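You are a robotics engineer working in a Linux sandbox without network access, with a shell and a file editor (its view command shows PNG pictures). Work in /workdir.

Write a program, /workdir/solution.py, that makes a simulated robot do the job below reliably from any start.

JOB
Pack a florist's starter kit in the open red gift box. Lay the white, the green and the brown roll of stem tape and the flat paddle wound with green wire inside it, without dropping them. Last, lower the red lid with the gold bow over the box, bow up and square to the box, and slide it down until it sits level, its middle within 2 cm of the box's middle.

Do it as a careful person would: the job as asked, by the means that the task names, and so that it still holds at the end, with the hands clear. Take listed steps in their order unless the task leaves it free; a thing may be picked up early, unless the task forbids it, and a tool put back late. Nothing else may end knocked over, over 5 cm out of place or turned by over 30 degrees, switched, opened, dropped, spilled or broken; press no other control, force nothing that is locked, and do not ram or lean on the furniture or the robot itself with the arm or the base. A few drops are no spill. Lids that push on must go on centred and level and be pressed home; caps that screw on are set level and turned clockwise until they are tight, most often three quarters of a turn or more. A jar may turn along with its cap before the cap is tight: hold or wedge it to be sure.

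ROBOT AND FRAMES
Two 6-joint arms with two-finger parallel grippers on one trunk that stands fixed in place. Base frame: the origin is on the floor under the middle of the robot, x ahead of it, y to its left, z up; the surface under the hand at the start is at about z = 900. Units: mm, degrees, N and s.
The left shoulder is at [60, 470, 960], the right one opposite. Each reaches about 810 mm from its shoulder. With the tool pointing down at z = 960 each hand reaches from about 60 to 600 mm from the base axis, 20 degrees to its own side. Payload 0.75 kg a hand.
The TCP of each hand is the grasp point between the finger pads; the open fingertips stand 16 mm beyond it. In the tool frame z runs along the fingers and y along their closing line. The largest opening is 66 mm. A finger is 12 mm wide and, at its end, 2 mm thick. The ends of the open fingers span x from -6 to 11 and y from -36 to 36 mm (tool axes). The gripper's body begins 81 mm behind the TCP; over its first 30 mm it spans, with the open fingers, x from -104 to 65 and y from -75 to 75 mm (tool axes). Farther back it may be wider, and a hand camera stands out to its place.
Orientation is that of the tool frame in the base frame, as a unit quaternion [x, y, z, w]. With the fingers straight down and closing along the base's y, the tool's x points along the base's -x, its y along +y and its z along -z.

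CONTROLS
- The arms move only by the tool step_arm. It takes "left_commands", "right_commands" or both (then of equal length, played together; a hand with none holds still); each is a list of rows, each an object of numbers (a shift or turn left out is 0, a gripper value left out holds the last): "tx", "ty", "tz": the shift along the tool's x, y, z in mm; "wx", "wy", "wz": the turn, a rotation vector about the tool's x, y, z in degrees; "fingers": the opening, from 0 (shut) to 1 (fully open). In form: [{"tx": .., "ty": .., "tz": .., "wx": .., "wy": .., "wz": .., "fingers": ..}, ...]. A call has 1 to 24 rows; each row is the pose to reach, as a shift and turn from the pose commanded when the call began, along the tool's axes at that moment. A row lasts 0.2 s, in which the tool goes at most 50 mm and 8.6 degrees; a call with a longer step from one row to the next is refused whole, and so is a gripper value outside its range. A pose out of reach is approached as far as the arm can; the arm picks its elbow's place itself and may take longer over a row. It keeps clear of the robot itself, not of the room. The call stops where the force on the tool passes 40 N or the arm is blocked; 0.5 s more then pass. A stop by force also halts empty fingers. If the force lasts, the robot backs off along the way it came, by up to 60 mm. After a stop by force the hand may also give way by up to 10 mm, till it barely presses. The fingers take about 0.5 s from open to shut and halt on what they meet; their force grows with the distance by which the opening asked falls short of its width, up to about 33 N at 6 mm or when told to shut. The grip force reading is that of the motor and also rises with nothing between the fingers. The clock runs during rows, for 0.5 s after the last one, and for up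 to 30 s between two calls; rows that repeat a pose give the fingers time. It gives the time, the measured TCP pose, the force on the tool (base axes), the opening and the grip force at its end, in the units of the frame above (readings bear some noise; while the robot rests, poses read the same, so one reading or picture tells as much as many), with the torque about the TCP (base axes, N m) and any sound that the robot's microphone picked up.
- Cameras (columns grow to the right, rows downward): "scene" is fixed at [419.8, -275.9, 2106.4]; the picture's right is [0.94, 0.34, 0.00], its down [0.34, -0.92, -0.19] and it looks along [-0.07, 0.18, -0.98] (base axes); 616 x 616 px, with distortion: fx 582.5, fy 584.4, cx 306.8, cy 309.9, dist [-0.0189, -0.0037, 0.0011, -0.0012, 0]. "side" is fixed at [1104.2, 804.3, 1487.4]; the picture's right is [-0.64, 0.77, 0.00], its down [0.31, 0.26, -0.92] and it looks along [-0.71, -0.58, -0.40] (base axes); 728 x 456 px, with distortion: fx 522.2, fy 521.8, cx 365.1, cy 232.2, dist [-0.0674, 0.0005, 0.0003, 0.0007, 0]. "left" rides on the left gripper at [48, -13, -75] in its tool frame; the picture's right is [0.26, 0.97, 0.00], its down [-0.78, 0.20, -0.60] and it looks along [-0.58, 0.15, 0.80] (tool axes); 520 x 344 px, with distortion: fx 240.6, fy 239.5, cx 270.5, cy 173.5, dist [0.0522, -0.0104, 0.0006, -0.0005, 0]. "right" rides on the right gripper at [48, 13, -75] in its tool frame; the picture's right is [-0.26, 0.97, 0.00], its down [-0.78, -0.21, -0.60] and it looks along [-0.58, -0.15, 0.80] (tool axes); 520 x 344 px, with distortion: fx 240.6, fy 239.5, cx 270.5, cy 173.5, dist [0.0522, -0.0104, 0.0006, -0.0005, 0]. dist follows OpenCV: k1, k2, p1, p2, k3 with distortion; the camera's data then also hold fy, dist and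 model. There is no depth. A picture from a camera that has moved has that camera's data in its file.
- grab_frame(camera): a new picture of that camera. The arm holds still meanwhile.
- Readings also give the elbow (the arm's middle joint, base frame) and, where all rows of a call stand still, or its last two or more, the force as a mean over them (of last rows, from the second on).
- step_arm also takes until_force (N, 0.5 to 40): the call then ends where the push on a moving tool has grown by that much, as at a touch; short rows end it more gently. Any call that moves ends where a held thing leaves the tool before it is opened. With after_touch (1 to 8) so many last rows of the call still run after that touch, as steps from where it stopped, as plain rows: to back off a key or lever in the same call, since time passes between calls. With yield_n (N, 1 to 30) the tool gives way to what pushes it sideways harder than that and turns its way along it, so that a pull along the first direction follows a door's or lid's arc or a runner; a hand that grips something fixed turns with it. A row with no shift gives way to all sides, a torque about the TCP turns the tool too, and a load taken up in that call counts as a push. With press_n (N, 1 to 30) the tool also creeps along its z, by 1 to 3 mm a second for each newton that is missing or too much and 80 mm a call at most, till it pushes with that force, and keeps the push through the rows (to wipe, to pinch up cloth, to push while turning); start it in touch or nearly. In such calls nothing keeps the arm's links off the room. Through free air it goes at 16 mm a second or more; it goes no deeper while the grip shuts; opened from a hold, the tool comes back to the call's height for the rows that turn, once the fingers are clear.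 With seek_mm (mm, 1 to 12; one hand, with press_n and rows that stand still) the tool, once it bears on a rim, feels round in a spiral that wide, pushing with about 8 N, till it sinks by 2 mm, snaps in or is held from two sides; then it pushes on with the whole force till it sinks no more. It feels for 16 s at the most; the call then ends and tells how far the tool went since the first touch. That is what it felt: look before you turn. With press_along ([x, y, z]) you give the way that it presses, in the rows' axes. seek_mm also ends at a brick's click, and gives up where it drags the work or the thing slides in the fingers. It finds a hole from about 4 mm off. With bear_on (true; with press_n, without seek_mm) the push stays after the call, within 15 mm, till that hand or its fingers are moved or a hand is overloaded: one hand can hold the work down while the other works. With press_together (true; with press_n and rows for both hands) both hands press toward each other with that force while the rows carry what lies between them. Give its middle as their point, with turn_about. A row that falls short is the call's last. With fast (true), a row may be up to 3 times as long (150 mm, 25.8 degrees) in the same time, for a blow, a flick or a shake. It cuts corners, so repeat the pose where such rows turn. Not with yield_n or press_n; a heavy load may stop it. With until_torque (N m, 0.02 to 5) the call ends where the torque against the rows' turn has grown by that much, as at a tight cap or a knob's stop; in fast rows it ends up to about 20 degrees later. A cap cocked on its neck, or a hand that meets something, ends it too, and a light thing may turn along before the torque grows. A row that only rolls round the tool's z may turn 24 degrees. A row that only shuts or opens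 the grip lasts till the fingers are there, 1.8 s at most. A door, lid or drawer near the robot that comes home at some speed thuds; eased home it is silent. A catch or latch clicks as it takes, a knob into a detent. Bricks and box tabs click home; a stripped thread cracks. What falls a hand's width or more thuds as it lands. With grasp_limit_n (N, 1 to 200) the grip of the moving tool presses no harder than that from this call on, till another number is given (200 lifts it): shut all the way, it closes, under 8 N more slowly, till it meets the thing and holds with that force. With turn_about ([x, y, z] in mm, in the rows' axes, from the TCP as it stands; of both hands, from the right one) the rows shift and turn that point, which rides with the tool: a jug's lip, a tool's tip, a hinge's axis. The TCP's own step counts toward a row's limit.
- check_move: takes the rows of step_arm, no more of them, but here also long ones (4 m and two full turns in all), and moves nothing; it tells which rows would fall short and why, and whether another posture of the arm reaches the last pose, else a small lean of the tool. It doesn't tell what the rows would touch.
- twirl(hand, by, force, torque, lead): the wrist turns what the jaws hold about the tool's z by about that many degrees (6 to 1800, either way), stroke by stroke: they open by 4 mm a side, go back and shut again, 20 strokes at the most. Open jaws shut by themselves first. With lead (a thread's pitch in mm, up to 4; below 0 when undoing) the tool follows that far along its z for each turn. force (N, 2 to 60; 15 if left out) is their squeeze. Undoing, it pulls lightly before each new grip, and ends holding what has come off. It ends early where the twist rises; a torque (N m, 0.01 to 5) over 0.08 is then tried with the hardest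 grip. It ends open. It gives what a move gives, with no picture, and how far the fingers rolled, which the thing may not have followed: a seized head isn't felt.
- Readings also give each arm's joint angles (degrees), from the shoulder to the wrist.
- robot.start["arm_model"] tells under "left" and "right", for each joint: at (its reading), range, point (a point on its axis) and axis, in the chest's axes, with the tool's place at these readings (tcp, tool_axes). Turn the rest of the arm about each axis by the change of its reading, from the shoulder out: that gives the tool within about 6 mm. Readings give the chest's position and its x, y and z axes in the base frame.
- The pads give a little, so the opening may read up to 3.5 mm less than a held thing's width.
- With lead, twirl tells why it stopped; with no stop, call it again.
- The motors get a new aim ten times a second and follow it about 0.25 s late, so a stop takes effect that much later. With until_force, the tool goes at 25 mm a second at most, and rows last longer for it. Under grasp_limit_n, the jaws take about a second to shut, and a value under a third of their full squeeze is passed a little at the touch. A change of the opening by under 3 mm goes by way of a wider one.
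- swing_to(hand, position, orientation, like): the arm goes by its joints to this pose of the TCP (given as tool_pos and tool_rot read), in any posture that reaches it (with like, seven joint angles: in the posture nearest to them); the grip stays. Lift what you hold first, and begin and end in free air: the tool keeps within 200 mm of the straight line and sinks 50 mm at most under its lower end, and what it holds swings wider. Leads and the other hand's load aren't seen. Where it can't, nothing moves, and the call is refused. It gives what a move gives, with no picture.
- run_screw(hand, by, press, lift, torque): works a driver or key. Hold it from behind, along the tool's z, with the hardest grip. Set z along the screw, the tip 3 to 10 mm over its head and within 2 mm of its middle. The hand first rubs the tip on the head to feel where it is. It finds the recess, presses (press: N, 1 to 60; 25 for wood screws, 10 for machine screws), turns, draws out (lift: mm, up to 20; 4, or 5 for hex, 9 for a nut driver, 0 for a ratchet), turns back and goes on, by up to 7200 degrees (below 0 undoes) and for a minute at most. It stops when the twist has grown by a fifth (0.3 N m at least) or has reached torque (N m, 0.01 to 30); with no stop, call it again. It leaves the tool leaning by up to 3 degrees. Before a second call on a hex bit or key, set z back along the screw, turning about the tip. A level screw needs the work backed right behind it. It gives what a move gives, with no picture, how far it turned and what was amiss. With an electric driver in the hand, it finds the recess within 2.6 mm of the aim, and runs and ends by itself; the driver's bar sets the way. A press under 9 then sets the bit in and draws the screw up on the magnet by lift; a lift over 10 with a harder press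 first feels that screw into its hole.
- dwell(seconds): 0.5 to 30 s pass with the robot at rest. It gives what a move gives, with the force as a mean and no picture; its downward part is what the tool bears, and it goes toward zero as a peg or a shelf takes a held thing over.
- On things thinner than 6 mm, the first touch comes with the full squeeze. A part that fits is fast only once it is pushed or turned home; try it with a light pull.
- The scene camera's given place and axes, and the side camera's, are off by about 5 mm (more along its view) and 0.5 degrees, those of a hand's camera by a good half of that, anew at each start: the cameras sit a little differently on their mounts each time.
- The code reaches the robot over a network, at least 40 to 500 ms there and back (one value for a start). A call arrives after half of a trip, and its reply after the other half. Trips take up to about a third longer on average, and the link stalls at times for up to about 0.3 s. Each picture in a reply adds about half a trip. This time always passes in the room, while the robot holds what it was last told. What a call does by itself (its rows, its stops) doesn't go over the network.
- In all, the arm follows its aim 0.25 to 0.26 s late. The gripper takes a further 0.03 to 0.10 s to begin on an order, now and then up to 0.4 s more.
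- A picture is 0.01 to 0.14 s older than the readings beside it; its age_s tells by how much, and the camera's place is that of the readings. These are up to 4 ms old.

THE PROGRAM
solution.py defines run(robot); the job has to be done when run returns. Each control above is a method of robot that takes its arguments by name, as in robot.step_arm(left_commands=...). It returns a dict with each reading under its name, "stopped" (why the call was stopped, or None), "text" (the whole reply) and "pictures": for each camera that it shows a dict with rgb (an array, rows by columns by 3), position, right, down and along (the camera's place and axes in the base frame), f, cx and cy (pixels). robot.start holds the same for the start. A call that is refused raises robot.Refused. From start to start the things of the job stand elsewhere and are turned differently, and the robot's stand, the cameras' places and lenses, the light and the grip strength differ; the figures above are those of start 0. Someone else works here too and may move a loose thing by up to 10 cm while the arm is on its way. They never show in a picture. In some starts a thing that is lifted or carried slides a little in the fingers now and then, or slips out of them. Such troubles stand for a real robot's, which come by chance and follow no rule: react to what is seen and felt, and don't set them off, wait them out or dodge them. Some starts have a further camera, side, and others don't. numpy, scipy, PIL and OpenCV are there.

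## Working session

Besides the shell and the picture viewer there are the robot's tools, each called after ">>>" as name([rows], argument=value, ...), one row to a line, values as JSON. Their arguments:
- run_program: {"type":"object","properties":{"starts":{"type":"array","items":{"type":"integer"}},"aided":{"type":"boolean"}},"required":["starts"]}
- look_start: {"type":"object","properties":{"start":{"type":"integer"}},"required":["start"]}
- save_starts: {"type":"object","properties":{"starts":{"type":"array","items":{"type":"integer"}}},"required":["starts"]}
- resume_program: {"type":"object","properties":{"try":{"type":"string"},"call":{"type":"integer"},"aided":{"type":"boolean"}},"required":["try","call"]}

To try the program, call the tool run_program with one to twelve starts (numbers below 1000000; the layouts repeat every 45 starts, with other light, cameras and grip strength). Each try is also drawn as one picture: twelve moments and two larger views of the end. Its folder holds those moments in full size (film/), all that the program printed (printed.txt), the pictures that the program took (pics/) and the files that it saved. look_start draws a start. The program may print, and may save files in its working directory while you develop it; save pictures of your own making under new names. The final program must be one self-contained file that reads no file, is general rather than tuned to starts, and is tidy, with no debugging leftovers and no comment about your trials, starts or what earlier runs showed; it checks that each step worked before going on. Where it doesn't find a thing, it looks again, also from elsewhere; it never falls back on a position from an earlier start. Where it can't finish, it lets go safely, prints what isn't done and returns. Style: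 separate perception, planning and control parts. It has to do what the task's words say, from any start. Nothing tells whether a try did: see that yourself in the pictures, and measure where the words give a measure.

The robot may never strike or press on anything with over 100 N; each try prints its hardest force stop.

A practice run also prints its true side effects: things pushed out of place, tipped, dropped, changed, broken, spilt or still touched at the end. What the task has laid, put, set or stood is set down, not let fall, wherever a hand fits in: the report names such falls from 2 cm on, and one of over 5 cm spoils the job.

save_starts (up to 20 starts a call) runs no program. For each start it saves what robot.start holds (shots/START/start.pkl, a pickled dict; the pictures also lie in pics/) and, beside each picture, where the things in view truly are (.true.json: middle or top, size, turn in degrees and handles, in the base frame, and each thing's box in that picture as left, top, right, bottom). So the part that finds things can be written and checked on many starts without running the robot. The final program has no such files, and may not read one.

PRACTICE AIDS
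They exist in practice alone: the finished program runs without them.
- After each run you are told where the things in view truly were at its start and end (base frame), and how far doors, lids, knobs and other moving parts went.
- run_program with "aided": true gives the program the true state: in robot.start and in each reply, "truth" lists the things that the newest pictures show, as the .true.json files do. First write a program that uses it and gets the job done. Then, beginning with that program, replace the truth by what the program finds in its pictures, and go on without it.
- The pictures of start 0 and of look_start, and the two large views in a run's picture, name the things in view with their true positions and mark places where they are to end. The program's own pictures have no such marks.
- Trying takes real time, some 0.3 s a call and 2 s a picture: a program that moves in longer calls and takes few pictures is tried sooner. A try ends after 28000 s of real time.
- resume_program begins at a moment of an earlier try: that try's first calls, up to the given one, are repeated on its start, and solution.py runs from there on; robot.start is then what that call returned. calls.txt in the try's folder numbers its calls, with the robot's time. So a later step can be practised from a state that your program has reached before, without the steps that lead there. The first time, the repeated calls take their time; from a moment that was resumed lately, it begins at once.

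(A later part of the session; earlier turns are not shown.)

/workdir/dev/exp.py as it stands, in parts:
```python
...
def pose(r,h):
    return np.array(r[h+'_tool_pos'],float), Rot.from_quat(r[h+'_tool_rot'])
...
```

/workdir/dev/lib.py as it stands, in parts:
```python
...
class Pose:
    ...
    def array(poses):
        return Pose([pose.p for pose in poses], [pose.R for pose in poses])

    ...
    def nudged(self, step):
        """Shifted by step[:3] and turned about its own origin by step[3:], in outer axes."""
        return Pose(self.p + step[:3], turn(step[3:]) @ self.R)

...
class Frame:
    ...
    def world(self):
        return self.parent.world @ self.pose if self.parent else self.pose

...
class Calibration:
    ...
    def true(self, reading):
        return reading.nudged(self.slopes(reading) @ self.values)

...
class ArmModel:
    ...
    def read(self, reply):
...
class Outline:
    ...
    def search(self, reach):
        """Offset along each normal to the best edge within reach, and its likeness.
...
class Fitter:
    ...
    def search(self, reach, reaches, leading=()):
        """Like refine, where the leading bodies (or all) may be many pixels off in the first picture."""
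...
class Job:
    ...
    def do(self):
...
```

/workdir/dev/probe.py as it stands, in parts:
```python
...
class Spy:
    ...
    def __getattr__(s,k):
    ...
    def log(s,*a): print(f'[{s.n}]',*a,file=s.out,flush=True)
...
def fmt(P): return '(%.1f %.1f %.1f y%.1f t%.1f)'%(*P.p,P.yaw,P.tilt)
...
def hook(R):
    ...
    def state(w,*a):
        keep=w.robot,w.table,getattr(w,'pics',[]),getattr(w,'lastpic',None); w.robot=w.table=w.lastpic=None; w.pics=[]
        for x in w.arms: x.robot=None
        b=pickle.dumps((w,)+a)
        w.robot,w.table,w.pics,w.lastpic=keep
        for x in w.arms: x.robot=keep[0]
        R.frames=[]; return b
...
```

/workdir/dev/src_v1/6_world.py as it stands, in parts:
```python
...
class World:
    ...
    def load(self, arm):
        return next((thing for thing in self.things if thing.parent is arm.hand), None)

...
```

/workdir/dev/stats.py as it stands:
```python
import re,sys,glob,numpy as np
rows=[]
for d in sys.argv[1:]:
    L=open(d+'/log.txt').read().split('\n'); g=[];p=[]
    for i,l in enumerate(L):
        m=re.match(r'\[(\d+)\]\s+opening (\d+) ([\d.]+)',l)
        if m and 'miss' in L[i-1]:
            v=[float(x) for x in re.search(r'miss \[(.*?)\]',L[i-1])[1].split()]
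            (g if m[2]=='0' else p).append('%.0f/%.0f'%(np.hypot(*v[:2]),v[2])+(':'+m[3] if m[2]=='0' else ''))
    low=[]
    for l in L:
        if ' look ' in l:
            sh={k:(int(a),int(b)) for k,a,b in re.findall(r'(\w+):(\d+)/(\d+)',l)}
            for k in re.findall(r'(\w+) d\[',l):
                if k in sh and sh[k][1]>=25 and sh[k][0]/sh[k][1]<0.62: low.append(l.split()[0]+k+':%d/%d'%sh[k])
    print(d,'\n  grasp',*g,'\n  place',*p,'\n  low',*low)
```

>>> run_program(starts=[65,66,67,68,69,70,71,72,73,74], aided=true)

```text
start 65: the program ran to its end; ended at 293 s after 134 calls; force stops 0; side effects: none; picture: runs/016_start65/film.png
truly, at the start (base frame, mm): stem tape middle [569.0, 163.0, 906.0], turned 3.0 degrees; gift box top [501.0, -14.0, 904.0], turned 85.0 degrees; stem tape middle [352.0, 267.0, 906.0], turned 115.0 degrees; stem tape middle [356.0, 84.0, 906.0], turned 177.0 degrees; paddle of florist wire middle [314.0, -79.0, 909.0], turned 170.0 degrees; box lid middle [433.0, -215.0, 926.0], turned -179.0 degrees; gift box middle [501.0, -14.0, 936.0], turned 85.0 degrees
truly, at the end (base frame, mm): stem tape middle [480.0, -15.0, 910.0], turned 26.0 degrees; gift box top [502.0, -14.0, 904.0], turned 84.0 degrees; stem tape middle [478.0, -20.0, 923.0], turned 124.0 degrees; stem tape middle [480.0, -19.0, 936.0], turned -173.0 degrees; paddle of florist wire middle [487.0, -19.0, 952.0], turned -111.0 degrees; box lid middle [502.0, -15.0, 972.0], turned -96.0 degrees; gift box middle [502.0, -14.0, 936.0], turned 84.0 degrees
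The kit is in the box and the lid is on.

start 66: the program ran to its end; ended at 447 s after 180 calls; force stops 0; side effects: none; picture: runs/016_start66/film.png
truly, at the start (base frame, mm): stem tape middle [469.0, 257.0, 906.0], turned -106.0 degrees; gift box top [504.0, 62.0, 904.0], turned 176.0 degrees; stem tape middle [307.0, 305.0, 906.0], turned -149.0 degrees; stem tape middle [357.0, 86.0, 906.0], turned -55.0 degrees; paddle of florist wire middle [359.0, -87.0, 909.0], turned -178.0 degrees; box lid middle [413.0, -265.0, 926.0], turned 33.0 degrees; gift box middle [504.0, 62.0, 936.0], turned 176.0 degrees
truly, at the end (base frame, mm): stem tape middle [486.0, 64.0, 910.0], turned -81.0 degrees; stem tape middle [492.0, 63.0, 923.0], turned -104.0 degrees; stem tape middle [491.0, 60.0, 936.0], turned -14.0 degrees; paddle of florist wire middle [497.0, 61.0, 952.0], turned -49.0 degrees; box lid middle [505.0, 64.0, 972.0], turned 176.0 degrees; gift box middle [505.0, 64.0, 936.0], turned 176.0 degrees
Setback: the green roll isn't where it was expected.
The kit is in the box and the lid is on.

start 67: the program ran to its end; ended at 381 s after 172 calls; force stops 0; side effects: none; picture: runs/016_start67/film.png
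truly, at the start (base frame, mm): stem tape middle [603.0, 306.0, 906.0], turned 118.0 degrees; gift box top [599.0, 163.0, 904.0], turned 4.0 degrees; stem tape middle [478.0, 319.0, 906.0], turned 31.0 degrees; stem tape middle [335.0, 227.0, 906.0], turned 60.0 degrees; paddle of florist wire middle [305.0, 36.0, 909.0], turned 166.0 degrees; box lid middle [460.0, -153.0, 926.0], turned 163.0 degrees; gift box middle [599.0, 163.0, 936.0], turned 4.0 degrees
truly, at the end (base frame, mm): stem tape middle [579.0, 161.0, 910.0], turned 135.0 degrees; stem tape middle [587.0, 160.0, 923.0], turned 45.0 degrees; stem tape middle [588.0, 160.0, 936.0], turned 91.0 degrees; paddle of florist wire middle [589.0, 158.0, 952.0], turned 140.0 degrees; box lid middle [598.0, 163.0, 972.0], turned 4.0 degrees; gift box middle [598.0, 163.0, 936.0], turned 4.0 degrees
truly, parts that move: leaf shine spray trigger turns from 0 (shut) to 20 (open) degrees: -0 at the start, -0 to -0 on the way, -0 at the end
The kit is in the box and the lid is on.

start 68: the program ran to its end; ended at 393 s after 179 calls; force stops 0; side effects: none; picture: runs/016_start68/film.png
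truly, at the start (base frame, mm): stem tape middle [702.0, 286.0, 906.0], turned -89.0 degrees; gift box top [570.0, 152.0, 904.0], turned 178.0 degrees; stem tape middle [314.0, 321.0, 906.0], turned -74.0 degrees; stem tape middle [420.0, 203.0, 906.0], turned -122.0 degrees; paddle of florist wire middle [346.0, -21.0, 909.0], turned 155.0 degrees; box lid middle [569.0, -214.0, 926.0], turned 166.0 degrees; gift box middle [570.0, 152.0, 936.0], turned 178.0 degrees
truly, at the end (base frame, mm): stem tape middle [550.0, 150.0, 910.0], turned -77.0 degrees; stem tape middle [548.0, 149.0, 923.0], turned -47.0 degrees; stem tape middle [547.0, 147.0, 936.0], turned -103.0 degrees; paddle of florist wire middle [557.0, 151.0, 952.0], turned 133.0 degrees; box lid middle [570.0, 150.0, 972.0], turned -2.0 degrees; gift box middle [570.0, 151.0, 936.0], turned 178.0 degrees
truly, parts that move: leaf shine spray trigger turns from 0 (shut) to 20 (open) degrees: -0 at the start, -0 to -0 on the way, -0 at the end
Setback: the white roll isn't where it was expected.
The kit is in the box and the lid is on.

start 69: the program ran to its end; ended at 370 s after 182 calls; force stops 0; side effects: none; picture: runs/016_start69/film.png
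truly, at the start (base frame, mm): stem tape middle [655.0, 306.0, 906.0], turned -134.0 degrees; gift box top [572.0, 107.0, 904.0], turned -85.0 degrees; stem tape middle [538.0, 264.0, 906.0], turned 28.0 degrees; stem tape middle [327.0, 182.0, 906.0], turned 135.0 degrees; paddle of florist wire middle [406.0, 25.0, 909.0], turned -151.0 degrees; box lid middle [424.0, -147.0, 926.0], turned -102.0 degrees; gift box middle [572.0, 107.0, 936.0], turned -85.0 degrees
truly, at the end (base frame, mm): stem tape middle [552.0, 102.0, 910.0], turned -129.0 degrees; stem tape middle [559.0, 103.0, 923.0], turned 47.0 degrees; stem tape middle [560.0, 96.0, 936.0], turned 147.0 degrees; paddle of florist wire middle [562.0, 95.0, 952.0], turned -39.0 degrees; box lid middle [573.0, 106.0, 972.0], turned 5.0 degrees; gift box middle [572.0, 106.0, 936.0], turned -85.0 degrees
truly, parts that move: leaf shine spray trigger turns from 0 (shut) to 20 (open) degrees: -0 at the start, -0 to -0 on the way, -0 at the end
Setback: the brown roll isn't where it was expected.
The kit is in the box and the lid is on.

start 70: the program ran to its end; ended at 343 s after 152 calls; force stops 0; side effects: none; picture: runs/016_start70/film.png
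truly, at the start (base frame, mm): stem tape middle [454.0, 277.0, 906.0], turned -98.0 degrees; gift box top [554.0, 96.0, 904.0], turned 37.0 degrees; stem tape middle [303.0, 342.0, 906.0], turned 170.0 degrees; stem tape middle [302.0, 225.0, 906.0], turned 36.0 degrees; paddle of florist wire middle [303.0, 7.0, 909.0], turned 57.0 degrees; box lid middle [484.0, -201.0, 926.0], turned -163.0 degrees; gift box middle [554.0, 96.0, 936.0], turned 37.0 degrees
truly, at the end (base frame, mm): stem tape middle [545.0, 112.0, 910.0], turned -120.0 degrees; stem tape middle [547.0, 114.0, 923.0], turned 157.0 degrees; stem tape middle [547.0, 113.0, 936.0], turned 45.0 degrees; paddle of florist wire middle [554.0, 112.0, 952.0], turned 172.0 degrees; box lid middle [554.0, 96.0, 972.0], turned -53.0 degrees; gift box middle [555.0, 97.0, 936.0], turned 37.0 degrees
The kit is in the box and the lid is on.

start 71: the program ran to its end; ended at 317 s after 137 calls; force stops 0; side effects: none; picture: runs/016_start71/film.png
truly, at the start (base frame, mm): stem tape middle [466.0, 165.0, 906.0], turned 7.0 degrees; gift box top [488.0, 2.0, 904.0], turned -80.0 degrees; stem tape middle [325.0, 215.0, 906.0], turned -165.0 degrees; stem tape middle [311.0, -9.0, 906.0], turned 95.0 degrees; paddle of florist wire middle [309.0, -198.0, 909.0], turned 100.0 degrees; box lid middle [510.0, -227.0, 926.0], turned 169.0 degrees; gift box middle [488.0, 2.0, 936.0], turned -80.0 degrees
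truly, at the end (base frame, mm): stem tape middle [489.0, 22.0, 910.0], turned -40.0 degrees; gift box top [489.0, 3.0, 904.0], turned -81.0 degrees; stem tape middle [492.0, 16.0, 923.0], turned 166.0 degrees; stem tape middle [489.0, 16.0, 936.0], turned 73.0 degrees; paddle of florist wire middle [490.0, 17.0, 952.0], turned 55.0 degrees; box lid middle [489.0, 2.0, 972.0], turned -170.0 degrees; gift box middle [489.0, 3.0, 936.0], turned -81.0 degrees
Setback: the white roll isn't where it was expected.
The kit is in the box and the lid is on.

start 72: the program ran to its end; ended at 332 s after 161 calls; force stops 0; side effects: none; picture: runs/016_start72/film.png
truly, at the start (base frame, mm): stem tape middle [662.0, 292.0, 906.0], turned 175.0 degrees; gift box top [579.0, 138.0, 904.0], turned -101.0 degrees; stem tape middle [472.0, 374.0, 906.0], turned 166.0 degrees; stem tape middle [350.0, 214.0, 906.0], turned -59.0 degrees; paddle of florist wire middle [339.0, -35.0, 909.0], turned -21.0 degrees; box lid middle [595.0, -154.0, 926.0], turned 108.0 degrees; gift box middle [579.0, 138.0, 936.0], turned -101.0 degrees
truly, at the end (base frame, mm): stem tape middle [562.0, 159.0, 910.0], turned -164.0 degrees; gift box top [580.0, 142.0, 904.0], turned -101.0 degrees; stem tape middle [570.0, 159.0, 923.0], turned 170.0 degrees; stem tape middle [571.0, 158.0, 936.0], turned -40.0 degrees; paddle of florist wire middle [576.0, 156.0, 952.0], turned -42.0 degrees; box lid middle [581.0, 142.0, 972.0], turned 169.0 degrees; gift box middle [580.0, 142.0, 936.0], turned -101.0 degrees
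The kit is in the box and the lid is on.

start 73: the program ran to its end; ended at 336 s after 153 calls; force stops 0; side effects: none; picture: runs/016_start73/film.png
truly, at the start (base frame, mm): stem tape middle [577.0, 280.0, 906.0], turned 26.0 degrees; gift box top [495.0, 35.0, 904.0], turned -98.0 degrees; stem tape middle [336.0, 309.0, 906.0], turned -18.0 degrees; stem tape middle [301.0, 99.0, 906.0], turned 1.0 degrees; paddle of florist wire middle [313.0, -27.0, 909.0], turned -73.0 degrees; box lid middle [399.0, -244.0, 926.0], turned -162.0 degrees; gift box middle [495.0, 35.0, 936.0], turned -98.0 degrees
truly, at the end (base frame, mm): stem tape middle [476.0, 31.0, 910.0], turned 33.0 degrees; stem tape middle [476.0, 25.0, 923.0], turned -1.0 degrees; stem tape middle [477.0, 24.0, 936.0], turned 38.0 degrees; paddle of florist wire middle [483.0, 29.0, 952.0], turned -52.0 degrees; box lid middle [494.0, 28.0, 972.0], turned -7.0 degrees; gift box middle [495.0, 28.0, 936.0], turned -97.0 degrees
The kit is in the box and the lid is on.

start 74: the program ran to its end; ended at 276 s after 129 calls; force stops 0; side effects: none; picture: runs/016_start74/film.png
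truly, at the start (base frame, mm): stem tape middle [611.0, 200.0, 906.0], turned -48.0 degrees; gift box top [498.0, -1.0, 904.0], turned -176.0 degrees; stem tape middle [429.0, 230.0, 906.0], turned 3.0 degrees; stem tape middle [335.0, 34.0, 906.0], turned -153.0 degrees; paddle of florist wire middle [362.0, -174.0, 909.0], turned 96.0 degrees; box lid middle [569.0, -209.0, 926.0], turned -2.0 degrees; gift box middle [498.0, -1.0, 936.0], turned -176.0 degrees
truly, at the end (base frame, mm): stem tape middle [498.0, 21.0, 910.0], turned -87.0 degrees; gift box top [498.0, 0.0, 904.0], turned -175.0 degrees; stem tape middle [500.0, 15.0, 923.0], turned -52.0 degrees; stem tape middle [497.0, -2.0, 936.0], turned -119.0 degrees; paddle of florist wire middle [499.0, 1.0, 952.0], turned 35.0 degrees; box lid middle [497.0, 0.0, 972.0], turned 5.0 degrees; gift box middle [498.0, 0.0, 936.0], turned -175.0 degrees
The kit is in the box and the lid is on.
```

```bash
cd /workdir; python dev/stats.py runs/016*; for d in runs/016*; do echo $d; grep -h "TROUBLE\|===\|STOPPED\|SOUND" $d/log.txt | cut -c1-140; done
```

```text
runs/016_start65 
  grasp 1/-0:22.2 1/-1:22.6 1/-0:23.1 1/-0:49.6 1/0:15.3 
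  place 2/-4 1/-3 1/-2 1/-2 
  low
runs/016_start66 
  grasp 0/-0:21.9 1/-0:22.3 1/0:22.9 1/0:49.7 2/1:49.5 0/-0:15.3 2/1:15.5 
  place 1/-3 1/-3 2/-3 1/-2 2/-3 1/-2 
  low [38]green:0/176
runs/016_start67 
  grasp 0/1:22.1 0/0:22.5 1/0:22.7 1/0:49.3 0/-0:49.2 1/-0:14.8 1/2:15.4 
  place 1/-4 2/-3 1/-3 0/-4 1/-3 1/-1 
  low
runs/016_start68 
  grasp 1/-1:22.2 1/1:21.9 1/-0:21.2 1/1:21.6 0/1:49.1 1/1:15.0 0/0:15.4 
  place 2/-3 2/-3 1/-3 1/-2 2/-3 1/-2 
  low [38]white:3/183
runs/016_start69 
  grasp 2/1:22.2 0/-0:22.4 1/-0:22.8 1/-2:49.4 1/1:49.5 1/0:15.2 1/1:15.7 
  place 1/-3 1/-3 1/-3 1/-4 2/-3 1/-4 
  low [60]brown:0/194
runs/016_start70 
  grasp 1/-0:21.4 0/1:21.9 1/-1:21.7 0/0:48.8 1/2:15.2 0/-0:15.1 
  place 1/-4 1/-3 1/-3 3/-2 1/-2 
  low
runs/016_start71 
  grasp 1/-0:21.7 2/-2:22.2 1/-1:22.7 1/0:49.6 1/1:15.0 
  place 1/-4 2/-3 1/-2 2/-3 
  low [17]white:5/215 [95]box:61/101
runs/016_start72 
  grasp 1/1:22.0 0/0:22.4 1/0:22.5 1/2:49.3 0/0:15.0 1/1:15.3 
  place 0/-2 2/-5 2/-3 1/-3 1/-2 
  low [47]box:76/129
runs/016_start73 
  grasp 1/2:21.9 1/-1:22.0 1/0:22.5 2/1:49.4 1/1:14.8 1/1:15.3 
  place 2/-4 2/-3 1/-3 1/-3 1/-2 
  low
runs/016_start74 
  grasp 2/-0:21.8 0/-0:22.7 1/-1:22.1 0/1:49.4 1/1:15.3 
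  place 0/-4 1/-3 1/-3 1/-3 
  low [87]box:100/165 [114]box:67/149 [121]box:23/39 [125]box:22/42
runs/016_start65
[13] === PLAN white roll left lean 27 final True merit 0.6 end (490.9 -1.6 903.5 y-4.9 t0.0) stretch 526 581 3s
[35] === PLAN green roll left lean 27 final True merit 1.6 end (489.8 -9.2 916.6 y-19.8 t0.0) stretch 300 576 8s
[57] === PLAN brown roll right lean 32 final True merit 4.6 end (490.2 -8.8 929.7 y70.1 t0.0) stretch 534 552 7s
[79] === PLAN paddle right lean 32 final True merit 5.3 end (497.5 -9.4 943.1 y70.1 t0.0) stretch 461 554 0s
[102] === PLAN lid right lean 55 final True merit 4.0 end (511.8 -3.4 972.1 y84.9 t0.0) stretch 340 551 2s
runs/016_start66
[13] === PLAN white roll left lean 17 final True merit 5.7 end (484.3 67.9 903.5 y-3.9 t0.0) stretch 433 553 0s
[34] === PLAN green roll left lean 22 final True merit 5.6 end (491.3 68.7 916.6 y-3.8 t0.0) stretch 267 548 0s
[38] TROUBLE the green roll isn't where it was expected
[41] === PLAN green roll left lean 22 final True merit 5.6 end (491.3 68.7 916.6 y-3.8 t0.0) stretch 338 548 0s
[62] === PLAN brown roll left lean 27 final True merit 6.4 end (491.7 68.6 929.7 y-3.9 t0.0) stretch 422 540 0s
[84] === PLAN paddle right lean 0 final False merit 4.3 end (360.0 -35.0 900.0 y150.0 t0.0) stretch 508 546 9s
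[107] === PLAN paddle left lean 25 final True merit 6.4 end (498.8 68.2 942.8 y-48.9 t0.0) stretch 543 548 0s
[129] === PLAN lid right lean 0 final False merit 3.6 end (395.0 -140.0 900.0 y120.0 t0.0) stretch 452 502 2s
[149] === PLAN lid left lean 55 final True merit 5.3 end (505.5 67.3 972.1 y-3.8 t0.0) stretch 546 525 0s
runs/016_start67
[13] === PLAN white roll left lean 22 final True merit 4.3 end (574.5 159.3 903.5 y4.5 t0.0) stretch 518 556 3s
[35] === PLAN green roll left lean 27 final True merit 5.3 end (581.6 159.6 916.6 y4.6 t0.0) stretch 384 551 0s
[56] === PLAN brown roll left lean 32 final True merit 5.8 end (583.8 158.7 929.7 y4.5 t0.0) stretch 296 544 0s
[77] === PLAN paddle left lean 0 final False merit 2.8 end (430.0 245.0 900.0 y-30.0 t0.0) stretch 533 475 8s
[98] === PLAN paddle left lean 32 final True merit 6.2 end (585.5 157.2 942.8 y-40.5 t0.0) stretch 360 542 0s
[119] === PLAN lid right lean 0 final False merit 3.3 end (360.0 -140.0 900.0 y90.0 t0.0) stretch 543 487 5s
[140] === PLAN lid left lean 55 final True merit 5.6 end (596.1 160.7 972.1 y4.6 t0.0) stretch 543 533 0s
runs/016_start68
[13] === PLAN white roll left lean 32 final False merit -0.6 end (535.0 315.0 900.0 y0.0 t0.0) stretch 572 413 3s
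[34] === PLAN white roll left lean 17 final True merit 6.1 end (544.6 144.2 903.5 y-1.3 t0.0) stretch 474 548 0s
[38] TROUBLE the white roll isn't where it was expected
[41] === PLAN white roll left lean 17 final True merit 6.0 end (544.7 144.2 903.5 y-1.4 t0.0) stretch 547 549 0s
[63] === PLAN green roll left lean 17 final True merit 6.0 end (544.2 144.3 916.6 y-1.3 t0.0) stretch 286 551 0s
[85] === PLAN brown roll left lean 22 final True merit 7.0 end (544.5 144.1 929.7 y-1.3 t0.0) stretch 401 540 0s
[106] === PLAN paddle left lean 25 final True merit 5.9 end (551.9 143.7 942.8 y-46.3 t0.0) stretch 521 542 0s
[128] === PLAN lid right lean 25 final False merit 3.0 end (395.0 -70.0 900.0 y120.0 t0.0) stretch 540 546 3s
[149] === PLAN lid left lean 43 final True merit 6.5 end (565.8 143.4 972.1 y-1.4 t0.0) stretch 511 536 0s
runs/016_start69
[13] === PLAN white roll left lean 22 final True merit 4.0 end (542.8 90.3 903.5 y5.7 t0.0) stretch 549 560 3s
[35] === PLAN green roll left lean 32 final True merit 4.5 end (549.9 90.8 916.6 y5.6 t0.0) stretch 426 543 2s
[56] === PLAN brown roll left lean 27 final True merit 5.4 end (550.8 83.7 929.7 y-24.3 t0.0) stretch 328 550 0s
[60] TROUBLE the brown roll isn't where it was expected
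[64] === PLAN brown roll left lean 27 final True merit 5.4 end (550.8 83.7 929.7 y-24.3 t0.0) stretch 375 550 0s
[86] === PLAN paddle right lean 25 final False merit 2.8 end (325.0 0.0 900.0 y120.0 t0.0) stretch 541 534 8s
[108] === PLAN paddle left lean 32 final True merit 6.1 end (551.8 82.8 942.8 y-39.3 t0.0) stretch 438 540 0s
[130] === PLAN lid right lean 0 final False merit 3.0 end (360.0 -175.0 900.0 y120.0 t0.0) stretch 527 479 2s
[150] === PLAN lid left lean 55 final True merit 4.9 end (564.3 91.9 972.1 y5.7 t0.0) stretch 536 545 0s
runs/016_start70
[13] === PLAN white roll left lean 17 final True merit 5.2 end (526.8 101.9 903.5 y-52.5 t0.0) stretch 407 559 0s
[34] === PLAN green roll left lean 22 final True merit 6.0 end (528.3 100.7 916.6 y-52.6 t0.0) stretch 249 547 0s
[56] === PLAN brown roll left lean 27 final True merit 6.7 end (532.2 102.1 929.7 y-37.4 t0.0) stretch 289 538 0s
[78] === PLAN paddle left lean 32 final True merit 5.4 end (537.3 100.2 942.8 y-7.7 t0.0) stretch 498 542 0s
[101] === PLAN lid right lean 0 final False merit 4.5 end (395.0 -105.0 900.0 y120.0 t0.0) stretch 542 549 6s
[121] === PLAN lid left lean 43 final True merit 6.6 end (540.3 84.6 972.1 y-52.6 t0.0) stretch 542 528 0s
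runs/016_start71
[13] === PLAN white roll left lean 22 final True merit 3.9 end (489.9 23.9 903.5 y-80.5 t0.0) stretch 456 564 4s
[17] TROUBLE the white roll isn't where it was expected
[20] === PLAN white roll left lean 22 final True merit 4.0 end (489.9 23.9 903.5 y-80.5 t0.0) stretch 467 563 0s
[41] === PLAN green roll left lean 32 final True merit 4.7 end (491.2 16.6 916.6 y-80.5 t0.0) stretch 291 544 8s
[62] === PLAN brown roll left lean 32 final True merit 4.9 end (491.3 16.4 929.7 y-80.5 t0.0) stretch 454 549 5s
[84] === PLAN paddle right lean 32 final True merit 5.4 end (493.4 15.7 942.8 y54.5 t0.0) stretch 336 550 0s
[106] === PLAN lid right lean 55 final True merit 5.4 end (493.9 2.5 972.1 y9.5 t0.0) stretch 402 539 0s
runs/016_start72
[13] === PLAN white roll left lean 22 final True merit 3.7 end (549.2 157.2 903.5 y-11.0 t0.0) stretch 564 550 2s
[35] === PLAN green roll left lean 27 final True merit 5.4 end (557.2 159.4 916.6 y-11.4 t0.0) stretch 357 543 0s
[56] === PLAN brown roll left lean 27 final True merit 6.7 end (557.7 159.7 929.7 y-26.5 t0.0) stretch 323 533 0s
[77] === PLAN paddle left lean 25 final True merit 5.9 end (564.6 158.2 942.8 y-41.4 t0.0) stretch 537 550 0s
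[98] === PLAN lid None 0s
[98] === PULL lid right lean 15 final False merit -20.5 end (470.5 -219.1 900.0 y107.9 t0.0) stretch 533 413 6s
[110] === PLAN lid right lean 0 final False merit 1.6 end (360.0 -105.0 900.0 y120.0 t0.0) stretch 548 519 3s
[130] === PLAN lid left lean 43 final True merit 6.5 end (568.6 143.0 972.1 y-11.5 t0.0) stretch 534 533 0s
runs/016_start73
[13] === PLAN white roll left lean 17 final True merit 4.4 end (463.8 44.4 903.5 y-8.2 t0.0) stretch 516 564 5s
[35] === PLAN green roll left lean 27 final True merit 5.3 end (466.6 37.2 916.6 y-8.0 t0.0) stretch 273 552 0s
[57] === PLAN brown roll left lean 27 final True merit 5.7 end (466.9 32.0 929.7 y-22.9 t0.0) stretch 383 547 0s
[79] === PLAN paddle left lean 32 final True merit 5.6 end (470.9 36.3 942.8 y-53.0 t0.0) stretch 475 535 0s
[100] === PLAN lid right lean 0 final False merit 2.0 end (360.0 -140.0 900.0 y135.0 t0.0) stretch 447 486 9s
[121] === PLAN lid left lean 55 final True merit 3.8 end (484.8 33.9 972.1 y-7.8 t0.0) stretch 554 541 0s
runs/016_start74
[13] === PLAN white roll left lean 22 final True merit 1.2 end (489.8 19.0 903.5 y-85.5 t0.0) stretch 560 581 4s
[35] === PLAN green roll left lean 32 final True merit 2.9 end (490.1 11.8 916.6 y-85.5 t0.0) stretch 367 565 5s
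[56] === PLAN brown roll left lean 32 final True merit 2.3 end (491.4 -2.0 929.7 y-55.5 t0.0) stretch 468 571 8s
[77] === PLAN paddle right lean 32 final True merit 5.5 end (491.3 -2.2 942.8 y34.5 t0.0) stretch 384 550 0s
[98] === PLAN lid right lean 55 final True merit 3.5 end (491.5 -2.4 972.1 y4.7 t0.0) stretch 444 557 4s
```

```bash
cd /workdir; python - <<'E'
import re,glob,numpy as np
for d in sorted(glob.glob('runs/01[1-6]_*')):
    try: L=open(d+'/log.txt').read().split('\n')
    except: continue
    held=False; out=[]
    for l in L:
        m=re.search(r'opening (\d+) ([\d.]+)',l)
        if m: held=m[1]=='0'; w=float(m[2]); continue
        if held and ' look ' in l:
            m=re.search(r'(\w+) d\[(.*?)\]',l)
            if m:
                v=np.array([float(x) for x in m[2].split()])
                if np.linalg.norm(v[:3])>2.5 or np.linalg.norm(v[3:])>3: out.append(f'{l.split()[0]}{m[1]}{v.tolist()}')
    print(d,*out)
E
python -c "
import json; d=json.load(open('/workdir/shots/0/pics/000_scene.true.json')); print(d.keys()); 
for t in d['things']: print(t)" | cut -c1-300
```

```text
runs/011_start0
runs/011_start3
runs/012_start1
runs/012_start2
runs/012_start4 [131]lid[0.4, 0.9, -0.6, 2.5, -0.0, 2.0]
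runs/012_start5 [111]lid[-1.4, -0.3, -1.9, 3.0, -0.3, 2.4]
runs/012_start6
runs/012_start7 [131]lid[-0.2, -0.2, 0.0, 2.4, -0.3, 2.0]
runs/013_start10 [141]lid[0.1, -0.2, -0.0, 2.8, -0.1, 1.7]
runs/013_start11 [152]lid[-0.3, -2.0, -0.3, 2.5, -0.2, 1.7]
runs/013_start12 [161]lid[0.8, 0.5, -0.6, 2.9, -0.3, 2.0]
runs/013_start13
runs/013_start14 [111]lid[0.3, 0.2, 0.0, 2.9, -0.3, 1.9]
runs/013_start15 [113]paddle[1.3, -3.1, -2.6, 0.4, 0.8, 0.1] [155]lid[-0.3, 1.0, -0.4, 2.4, -0.4, 2.1]
runs/013_start16 [118]lid[-0.3, -0.6, 0.4, 2.7, -0.2, 1.7]
runs/013_start17 [131]lid[0.3, -0.9, -0.4, 3.2, -0.1, 1.9]
runs/013_start8 [136]paddle[-0.6, -1.3, 2.1, -1.5, -2.1, -0.3]
runs/013_start9
runs/014_start18
runs/014_start3
runs/016_start65
runs/016_start66
runs/016_start67
runs/016_start68
runs/016_start69 [97]paddle[0.2, -1.2, -3.3, 1.4, 1.8, -0.2]
runs/016_start70
runs/016_start71 [51]green[1.3, 2.3, -0.7, 0.3, -0.2, -0.6] [116]lid[1.2, 2.0, -1.1, -0.0, 0.1, 0.1]
runs/016_start72 [24]white[2.6, 0.3, -0.6, -0.5, 0.6, 0.2]
runs/016_start73
runs/016_start74
dict_keys(['time_s', 'things'])
{'name': 'stem tape', 'centre': [587.0, 200.0, 906.0], 'size': [66.0, 66.0, 13.0], 'yaw': -23.0, 'tilt': 0, 'foot_top_z': [900.0, 913.0], 'box': [438, 222, 470, 254]}
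{'name': 'gift box', 'top': [536.0, 28.0, 904.0], 'size': [154.0, 154.0], 'yaw': 156.0}
{'name': 'stem tape', 'centre': [478.0, 215.0, 906.0], 'size': [66.0, 66.0, 13.0], 'yaw': 2.0, 'tilt': 0, 'foot_top_z': [900.0, 913.0], 'box': [393, 201, 424, 231]}
{'name': 'stem tape', 'centre': [315.0, 67.0, 906.0], 'size': [66.0, 66.0, 13.0], 'yaw': 165.0, 'tilt': 0, 'foot_top_z': [900.0, 913.0], 'box': [300, 238, 331, 269]}
{'name': 'paddle of florist wire', 'centre': [351.0, -126.0, 909.0], 'size': [120.0, 50.0, 18.0], 'yaw': -106.0, 'tilt': 0, 'foot_top_z': [900.0, 918.0], 'box': [276, 315, 325, 373]}
{'name': 'box lid', 'centre': [527.0, -317.0, 926.0], 'size': [169.0, 169.0, 52.0], 'yaw': -34.0, 'tilt': 0, 'foot_top_z': [900.0, 952.0], 'box': [293, 403, 412, 525]}
{'name': 'gift box', 'centre': [536.0, 28.0, 936.0], 'size': [161.0, 161.0, 72.0], 'yaw': 156.0, 'tilt': 0, 'foot_top_z': [900.0, 972.0], 'box': [354, 244, 469, 358]}
```

View /workdir/start0/pics/000_scene.png

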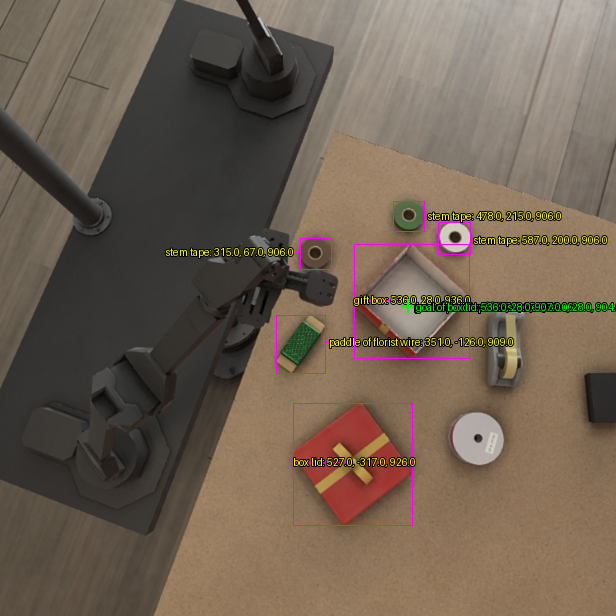

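```bash
cd /workdir; cat > dev/fault.py <<'E'
"""dev only: makes things fall from the fingers, or falsifies beliefs"""
from probe import *
import re
def inject(R,job,faults):
    """faults: list of (kind, thing, phase, extra); phase counts the step_arm calls since the grip shut"""
    faults=list(faults); state={'n':None}
    real=R.__getattr__('step_arm')
    def step_arm(**kw):
        key=next(k for k in kw if k.endswith('_commands')); arm=next(a for a in job.arms if key.startswith(a.side)); rows=kw[key]
        held=[t for t in job.world.things if t.parent is arm.hand]
        if not held or 'fingers' in rows[0]:
            state['n']=0; return real(**kw)
        state['n']+=1
        for f in faults:
            kind,name,phase,extra=f
            if held[0].name.startswith(name) and phase==state['n']:
                faults.remove(f); R.log('FAULT',f,fmt(held[0].world))
                if kind=='drop':
                    k=max(1,int(len(rows)*extra)); real(**{key:rows[:k]})
                    real(**{key:[{'fingers':min(1,(arm.opening+22)/66)}]*3}); r=dict(real(**{key:[{'fingers':0}]*3}))
                    r['stopped']='the held thing left the tool'; return r
                if kind=='slide':
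                    r=real(**kw)
                    real(**{key:[{}]*extra[1]},grasp_limit_n=extra[0])
                    return real(**{key:[{'fingers':0}]*2},grasp_limit_n=200)
                if kind=='belief':
                    held[0].pose=held[0].pose.nudged(np.array(extra,float))
                if kind=='box':
                    job.world.box.pose=job.world.box.pose.nudged(np.array(extra,float))
        return real(**kw)
    R.step_arm=step_arm
def start_number(): return int(re.search(r'start(\d+)',os.getcwd())[1])
E
cat > solution.py <<'E'
import sys; sys.path.insert(0,'/workdir/dev')
from fault import *
F={90:[('drop','white',1,1.0),('drop','green',2,0.5),('drop','paddle',2,0.4),('drop','lid',1,1.0)],
   91:[('drop','white',3,0.2),('drop','brown',2,0.8),('drop','lid',2,0.4)],
   92:[('drop','green',2,0.7),('drop','paddle',3,0.2),('drop','lid',3,0.5)],
   94:[('belief','white',2,(5,0,4,0,10,0)),('belief','paddle',2,(6,0,-4,0,14,0)),('belief','lid',2,(4,0,3,0,-9,0)),('box','green',2,(25,-20,0,0,0,8))],
   95:[('drop','brown',2,0.62),('drop','paddle',2,0.75),('drop','lid',2,0.8)],
   96:[('drop','white',2,0.6),('drop','green',3,0.1),('box','lid',2,(-20,25,0,0,0,-6))],
   }
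def run(robot):
    R=Spy(robot); hook(R); Job.ROUNDS=24
    try:
        job=Job(R); inject(R,job,F.get(start_number(),[])); job.do()
    except Exception: R.log(traceback.format_exc()); traceback.print_exc()
E
cd dev; python -c "import fault"
```

```text
(no output)
```

>>> run_program(starts=[90,91,92,94,95,96], aided=true)

```text
start 90: the program ran to its end; ended at 474 s after 212 calls; force stops 0; side effects: none; picture: runs/017_start90/film.png
truly, at the start (base frame, mm): stem tape middle [587.0, 200.0, 906.0], turned -23.0 degrees; gift box top [536.0, 28.0, 904.0], turned 155.0 degrees; stem tape middle [478.0, 215.0, 906.0], turned 1.0 degrees; stem tape middle [315.0, 67.0, 906.0], turned 165.0 degrees; paddle of florist wire middle [351.0, -126.0, 909.0], turned -106.0 degrees; box lid middle [527.0, -317.0, 926.0], turned -34.0 degrees; gift box middle [536.0, 28.0, 936.0], turned 155.0 degrees
truly, at the end (base frame, mm): stem tape middle [519.0, 34.0, 910.0], turned -58.0 degrees; gift box top [539.0, 26.0, 904.0], turned 155.0 degrees; stem tape middle [524.0, 29.0, 923.0], turned -19.0 degrees; stem tape middle [520.0, 32.0, 936.0], turned -161.0 degrees; paddle of florist wire middle [524.0, 30.0, 952.0], turned -116.0 degrees; box lid middle [538.0, 26.0, 972.0], turned 65.0 degrees; gift box middle [539.0, 26.0, 936.0], turned 155.0 degrees
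truly, parts that move: leaf shine spray trigger turns from 0 (shut) to 20 (open) degrees: -0 at the start, -0 to -0 on the way, -0 at the end
Setback: the white roll isn't where it was expected.
Setback: the left arm stopped short: the held thing left the tool.
Setback: the left arm stopped short: the held thing left the tool.
Setback: the right arm stopped short: the held thing left the tool.
Setback: the right arm stopped short: the held thing left the tool.
The kit is in the box and the lid is on.

start 91: the program ran to its end; ended at 320 s after 139 calls; force stops 0; side effects: stem tape was dropped, not set down; stem tape was dropped, not set down; picture: runs/017_start91/film.png
truly, at the start (base frame, mm): stem tape middle [499.0, 326.0, 906.0], turned -126.0 degrees; gift box top [561.0, 67.0, 904.0], turned 17.0 degrees; stem tape middle [372.0, 395.0, 906.0], turned -158.0 degrees; stem tape middle [343.0, 185.0, 906.0], turned -154.0 degrees; paddle of florist wire middle [319.0, -61.0, 909.0], turned 35.0 degrees; box lid middle [567.0, -188.0, 926.0], turned -21.0 degrees; gift box middle [561.0, 67.0, 936.0], turned 17.0 degrees
truly, at the end (base frame, mm): stem tape middle [555.0, 85.0, 910.0], turned 179.0 degrees; gift box top [561.0, 67.0, 904.0], turned 17.0 degrees; stem tape middle [562.0, 79.0, 923.0], turned 135.0 degrees; stem tape middle [505.0, 95.0, 924.0], turned 157.0 degrees; paddle of florist wire middle [576.0, 56.0, 939.0], turned 113.0 degrees; box lid middle [567.0, -188.0, 926.0], turned -21.0 degrees; gift box middle [561.0, 67.0, 936.0], turned 17.0 degrees
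Setback: the left arm stopped short: the held thing left the tool.
Setback: the left arm stopped short: the held thing left the tool.
Setback: the paddle isn't where it was expected.
Setback: the paddle isn't where it was expected.
Setback: the paddle is out of reach.
Setback: the paddle is out of reach.
Setback: the paddle is out of reach.
Setback: the paddle is out of reach.
Setback: the paddle is out of reach.
Setback: the paddle is out of reach.
Setback: the paddle is out of reach.
Setback: the paddle is out of reach.
Setback: the paddle is out of reach.
Setback: the paddle is out of reach.
Setback: the paddle is out of reach.
Not done. Not in place: paddle, lid.

start 92: the program ran to its end; ended at 1272 s after 417 calls; force stops 0; side effects: none; picture: runs/017_start92/film.png
truly, at the start (base frame, mm): stem tape middle [495.0, 262.0, 906.0], turned 158.0 degrees; gift box top [538.0, -7.0, 904.0], turned 106.0 degrees; stem tape middle [369.0, 290.0, 906.0], turned -93.0 degrees; stem tape middle [358.0, 100.0, 906.0], turned 38.0 degrees; paddle of florist wire middle [373.0, -60.0, 909.0], turned 86.0 degrees; box lid middle [541.0, -221.0, 926.0], turned -178.0 degrees; gift box middle [538.0, -7.0, 936.0], turned 106.0 degrees
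truly, at the end (base frame, mm): stem tape middle [534.0, 11.0, 910.0], turned 114.0 degrees; stem tape middle [535.0, 5.0, 923.0], turned 116.0 degrees; stem tape middle [531.0, 7.0, 936.0], turned 44.0 degrees; paddle of florist wire middle [529.0, 7.0, 952.0], turned 32.0 degrees; box lid middle [530.0, -22.0, 996.0], turned -164.0 degrees; gift box middle [538.0, -8.0, 936.0], turned 107.0 degrees
Setback: the green roll isn't where it was expected.
Setback: the left arm stopped short: the held thing left the tool.
Setback: the right arm stopped short: the held thing left the tool.
Setback: the right arm stopped short: the held thing left the tool.
Setback: the box can't be found.
Setback: the box can't be found.
Setback: the box can't be found.
Setback: the box can't be found.
Setback: the box can't be found.
Setback: the box can't be found.
Setback: the box can't be found.
Setback: the box can't be found.
Setback: the box can't be found.
Setback: the box can't be found.
Setback: the box can't be found.
Setback: the box can't be found.
Setback: the box can't be found.
Not done. Not in place: lid.

start 94: the program ran to its end; ended at 549 s after 235 calls; force stops 0; side effects: none; picture: runs/017_start94/film.png
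truly, at the start (base frame, mm): stem tape middle [577.0, 186.0, 906.0], turned 143.0 degrees; gift box top [525.0, -15.0, 904.0], turned -100.0 degrees; stem tape middle [431.0, 239.0, 906.0], turned -140.0 degrees; stem tape middle [310.0, 32.0, 906.0], turned 73.0 degrees; paddle of florist wire middle [315.0, -186.0, 909.0], turned 48.0 degrees; box lid middle [489.0, -298.0, 926.0], turned -82.0 degrees; gift box middle [525.0, -15.0, 936.0], turned -100.0 degrees
truly, at the end (base frame, mm): stem tape middle [503.0, -16.0, 910.0], turned 139.0 degrees; gift box top [524.0, -13.0, 904.0], turned -100.0 degrees; stem tape middle [512.0, -12.0, 923.0], turned -119.0 degrees; stem tape middle [517.0, -17.0, 936.0], turned 92.0 degrees; paddle of florist wire middle [520.0, -15.0, 952.0], turned 64.0 degrees; box lid middle [524.0, -14.0, 972.0], turned -100.0 degrees; gift box middle [524.0, -13.0, 936.0], turned -100.0 degrees
truly, parts that move: leaf shine spray trigger turns from 0 (shut) to 20 (open) degrees: -0 at the start, -0 to -0 on the way, -0 at the end
Setback: the white roll isn't where it was expected.
Setback: the box isn't where it was expected.
Setback: the box isn't where it was expected.
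The kit is in the box and the lid is on.

start 95: the program ran to its end; ended at 463 s after 200 calls; force stops 0; side effects: none; picture: runs/017_start95/film.png
truly, at the start (base frame, mm): stem tape middle [468.0, 334.0, 906.0], turned -172.0 degrees; gift box top [550.0, 117.0, 904.0], turned 69.0 degrees; stem tape middle [314.0, 248.0, 906.0], turned 85.0 degrees; stem tape middle [327.0, 145.0, 906.0], turned -21.0 degrees; paddle of florist wire middle [309.0, -56.0, 909.0], turned -75.0 degrees; box lid middle [583.0, -187.0, 926.0], turned -96.0 degrees; gift box middle [550.0, 117.0, 936.0], turned 69.0 degrees
truly, at the end (base frame, mm): stem tape middle [534.0, 118.0, 910.0], turned -178.0 degrees; stem tape middle [534.0, 115.0, 923.0], turned 109.0 degrees; stem tape middle [534.0, 116.0, 936.0], turned -25.0 degrees; paddle of florist wire middle [546.0, 112.0, 952.0], turned -22.0 degrees; box lid middle [555.0, 124.0, 972.0], turned -23.0 degrees; gift box middle [555.0, 124.0, 936.0], turned 67.0 degrees
Setback: the left arm stopped short: the held thing left the tool.
Setback: the left arm stopped short: the held thing left the tool.
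Setback: the right arm stopped short: the held thing left the tool.
The kit is in the box and the lid is on.

start 96: the program ran to its end; ended at 438 s after 198 calls; force stops 0; side effects: stem tape was dropped, not set down; picture: runs/017_start96/film.png
truly, at the start (base frame, mm): stem tape middle [500.0, 112.0, 906.0], turned 91.0 degrees; gift box top [539.0, -44.0, 904.0], turned -174.0 degrees; stem tape middle [323.0, 121.0, 906.0], turned -53.0 degrees; stem tape middle [302.0, 6.0, 906.0], turned 31.0 degrees; paddle of florist wire middle [345.0, -299.0, 909.0], turned -43.0 degrees; box lid middle [529.0, -301.0, 926.0], turned 15.0 degrees; gift box middle [539.0, -44.0, 936.0], turned -174.0 degrees
truly, at the end (base frame, mm): stem tape middle [519.0, -43.0, 910.0], turned 0.0 degrees; stem tape middle [519.0, -51.0, 923.0], turned -106.0 degrees; stem tape middle [518.0, -44.0, 936.0], turned -81.0 degrees; paddle of florist wire middle [527.0, -46.0, 952.0], turned 51.0 degrees; box lid middle [457.0, -280.0, 926.0], turned 47.0 degrees; gift box middle [539.0, -44.0, 936.0], turned -174.0 degrees
Setback: the left arm stopped short: the held thing left the tool.
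Setback: the right arm stopped short: the held thing left the tool.
Setback: the paddle is out of reach.
Setback: the paddle is out of reach.
Setback: the paddle is out of reach.
Setback: the paddle is out of reach.
Setback: the paddle is out of reach.
Setback: the paddle is out of reach.
Setback: the paddle is out of reach.
Setback: the paddle is out of reach.
Setback: the paddle is out of reach.
Setback: the paddle is out of reach.
Setback: the paddle is out of reach.
Setback: the paddle is out of reach.
Not done. Not in place: paddle, lid.
```

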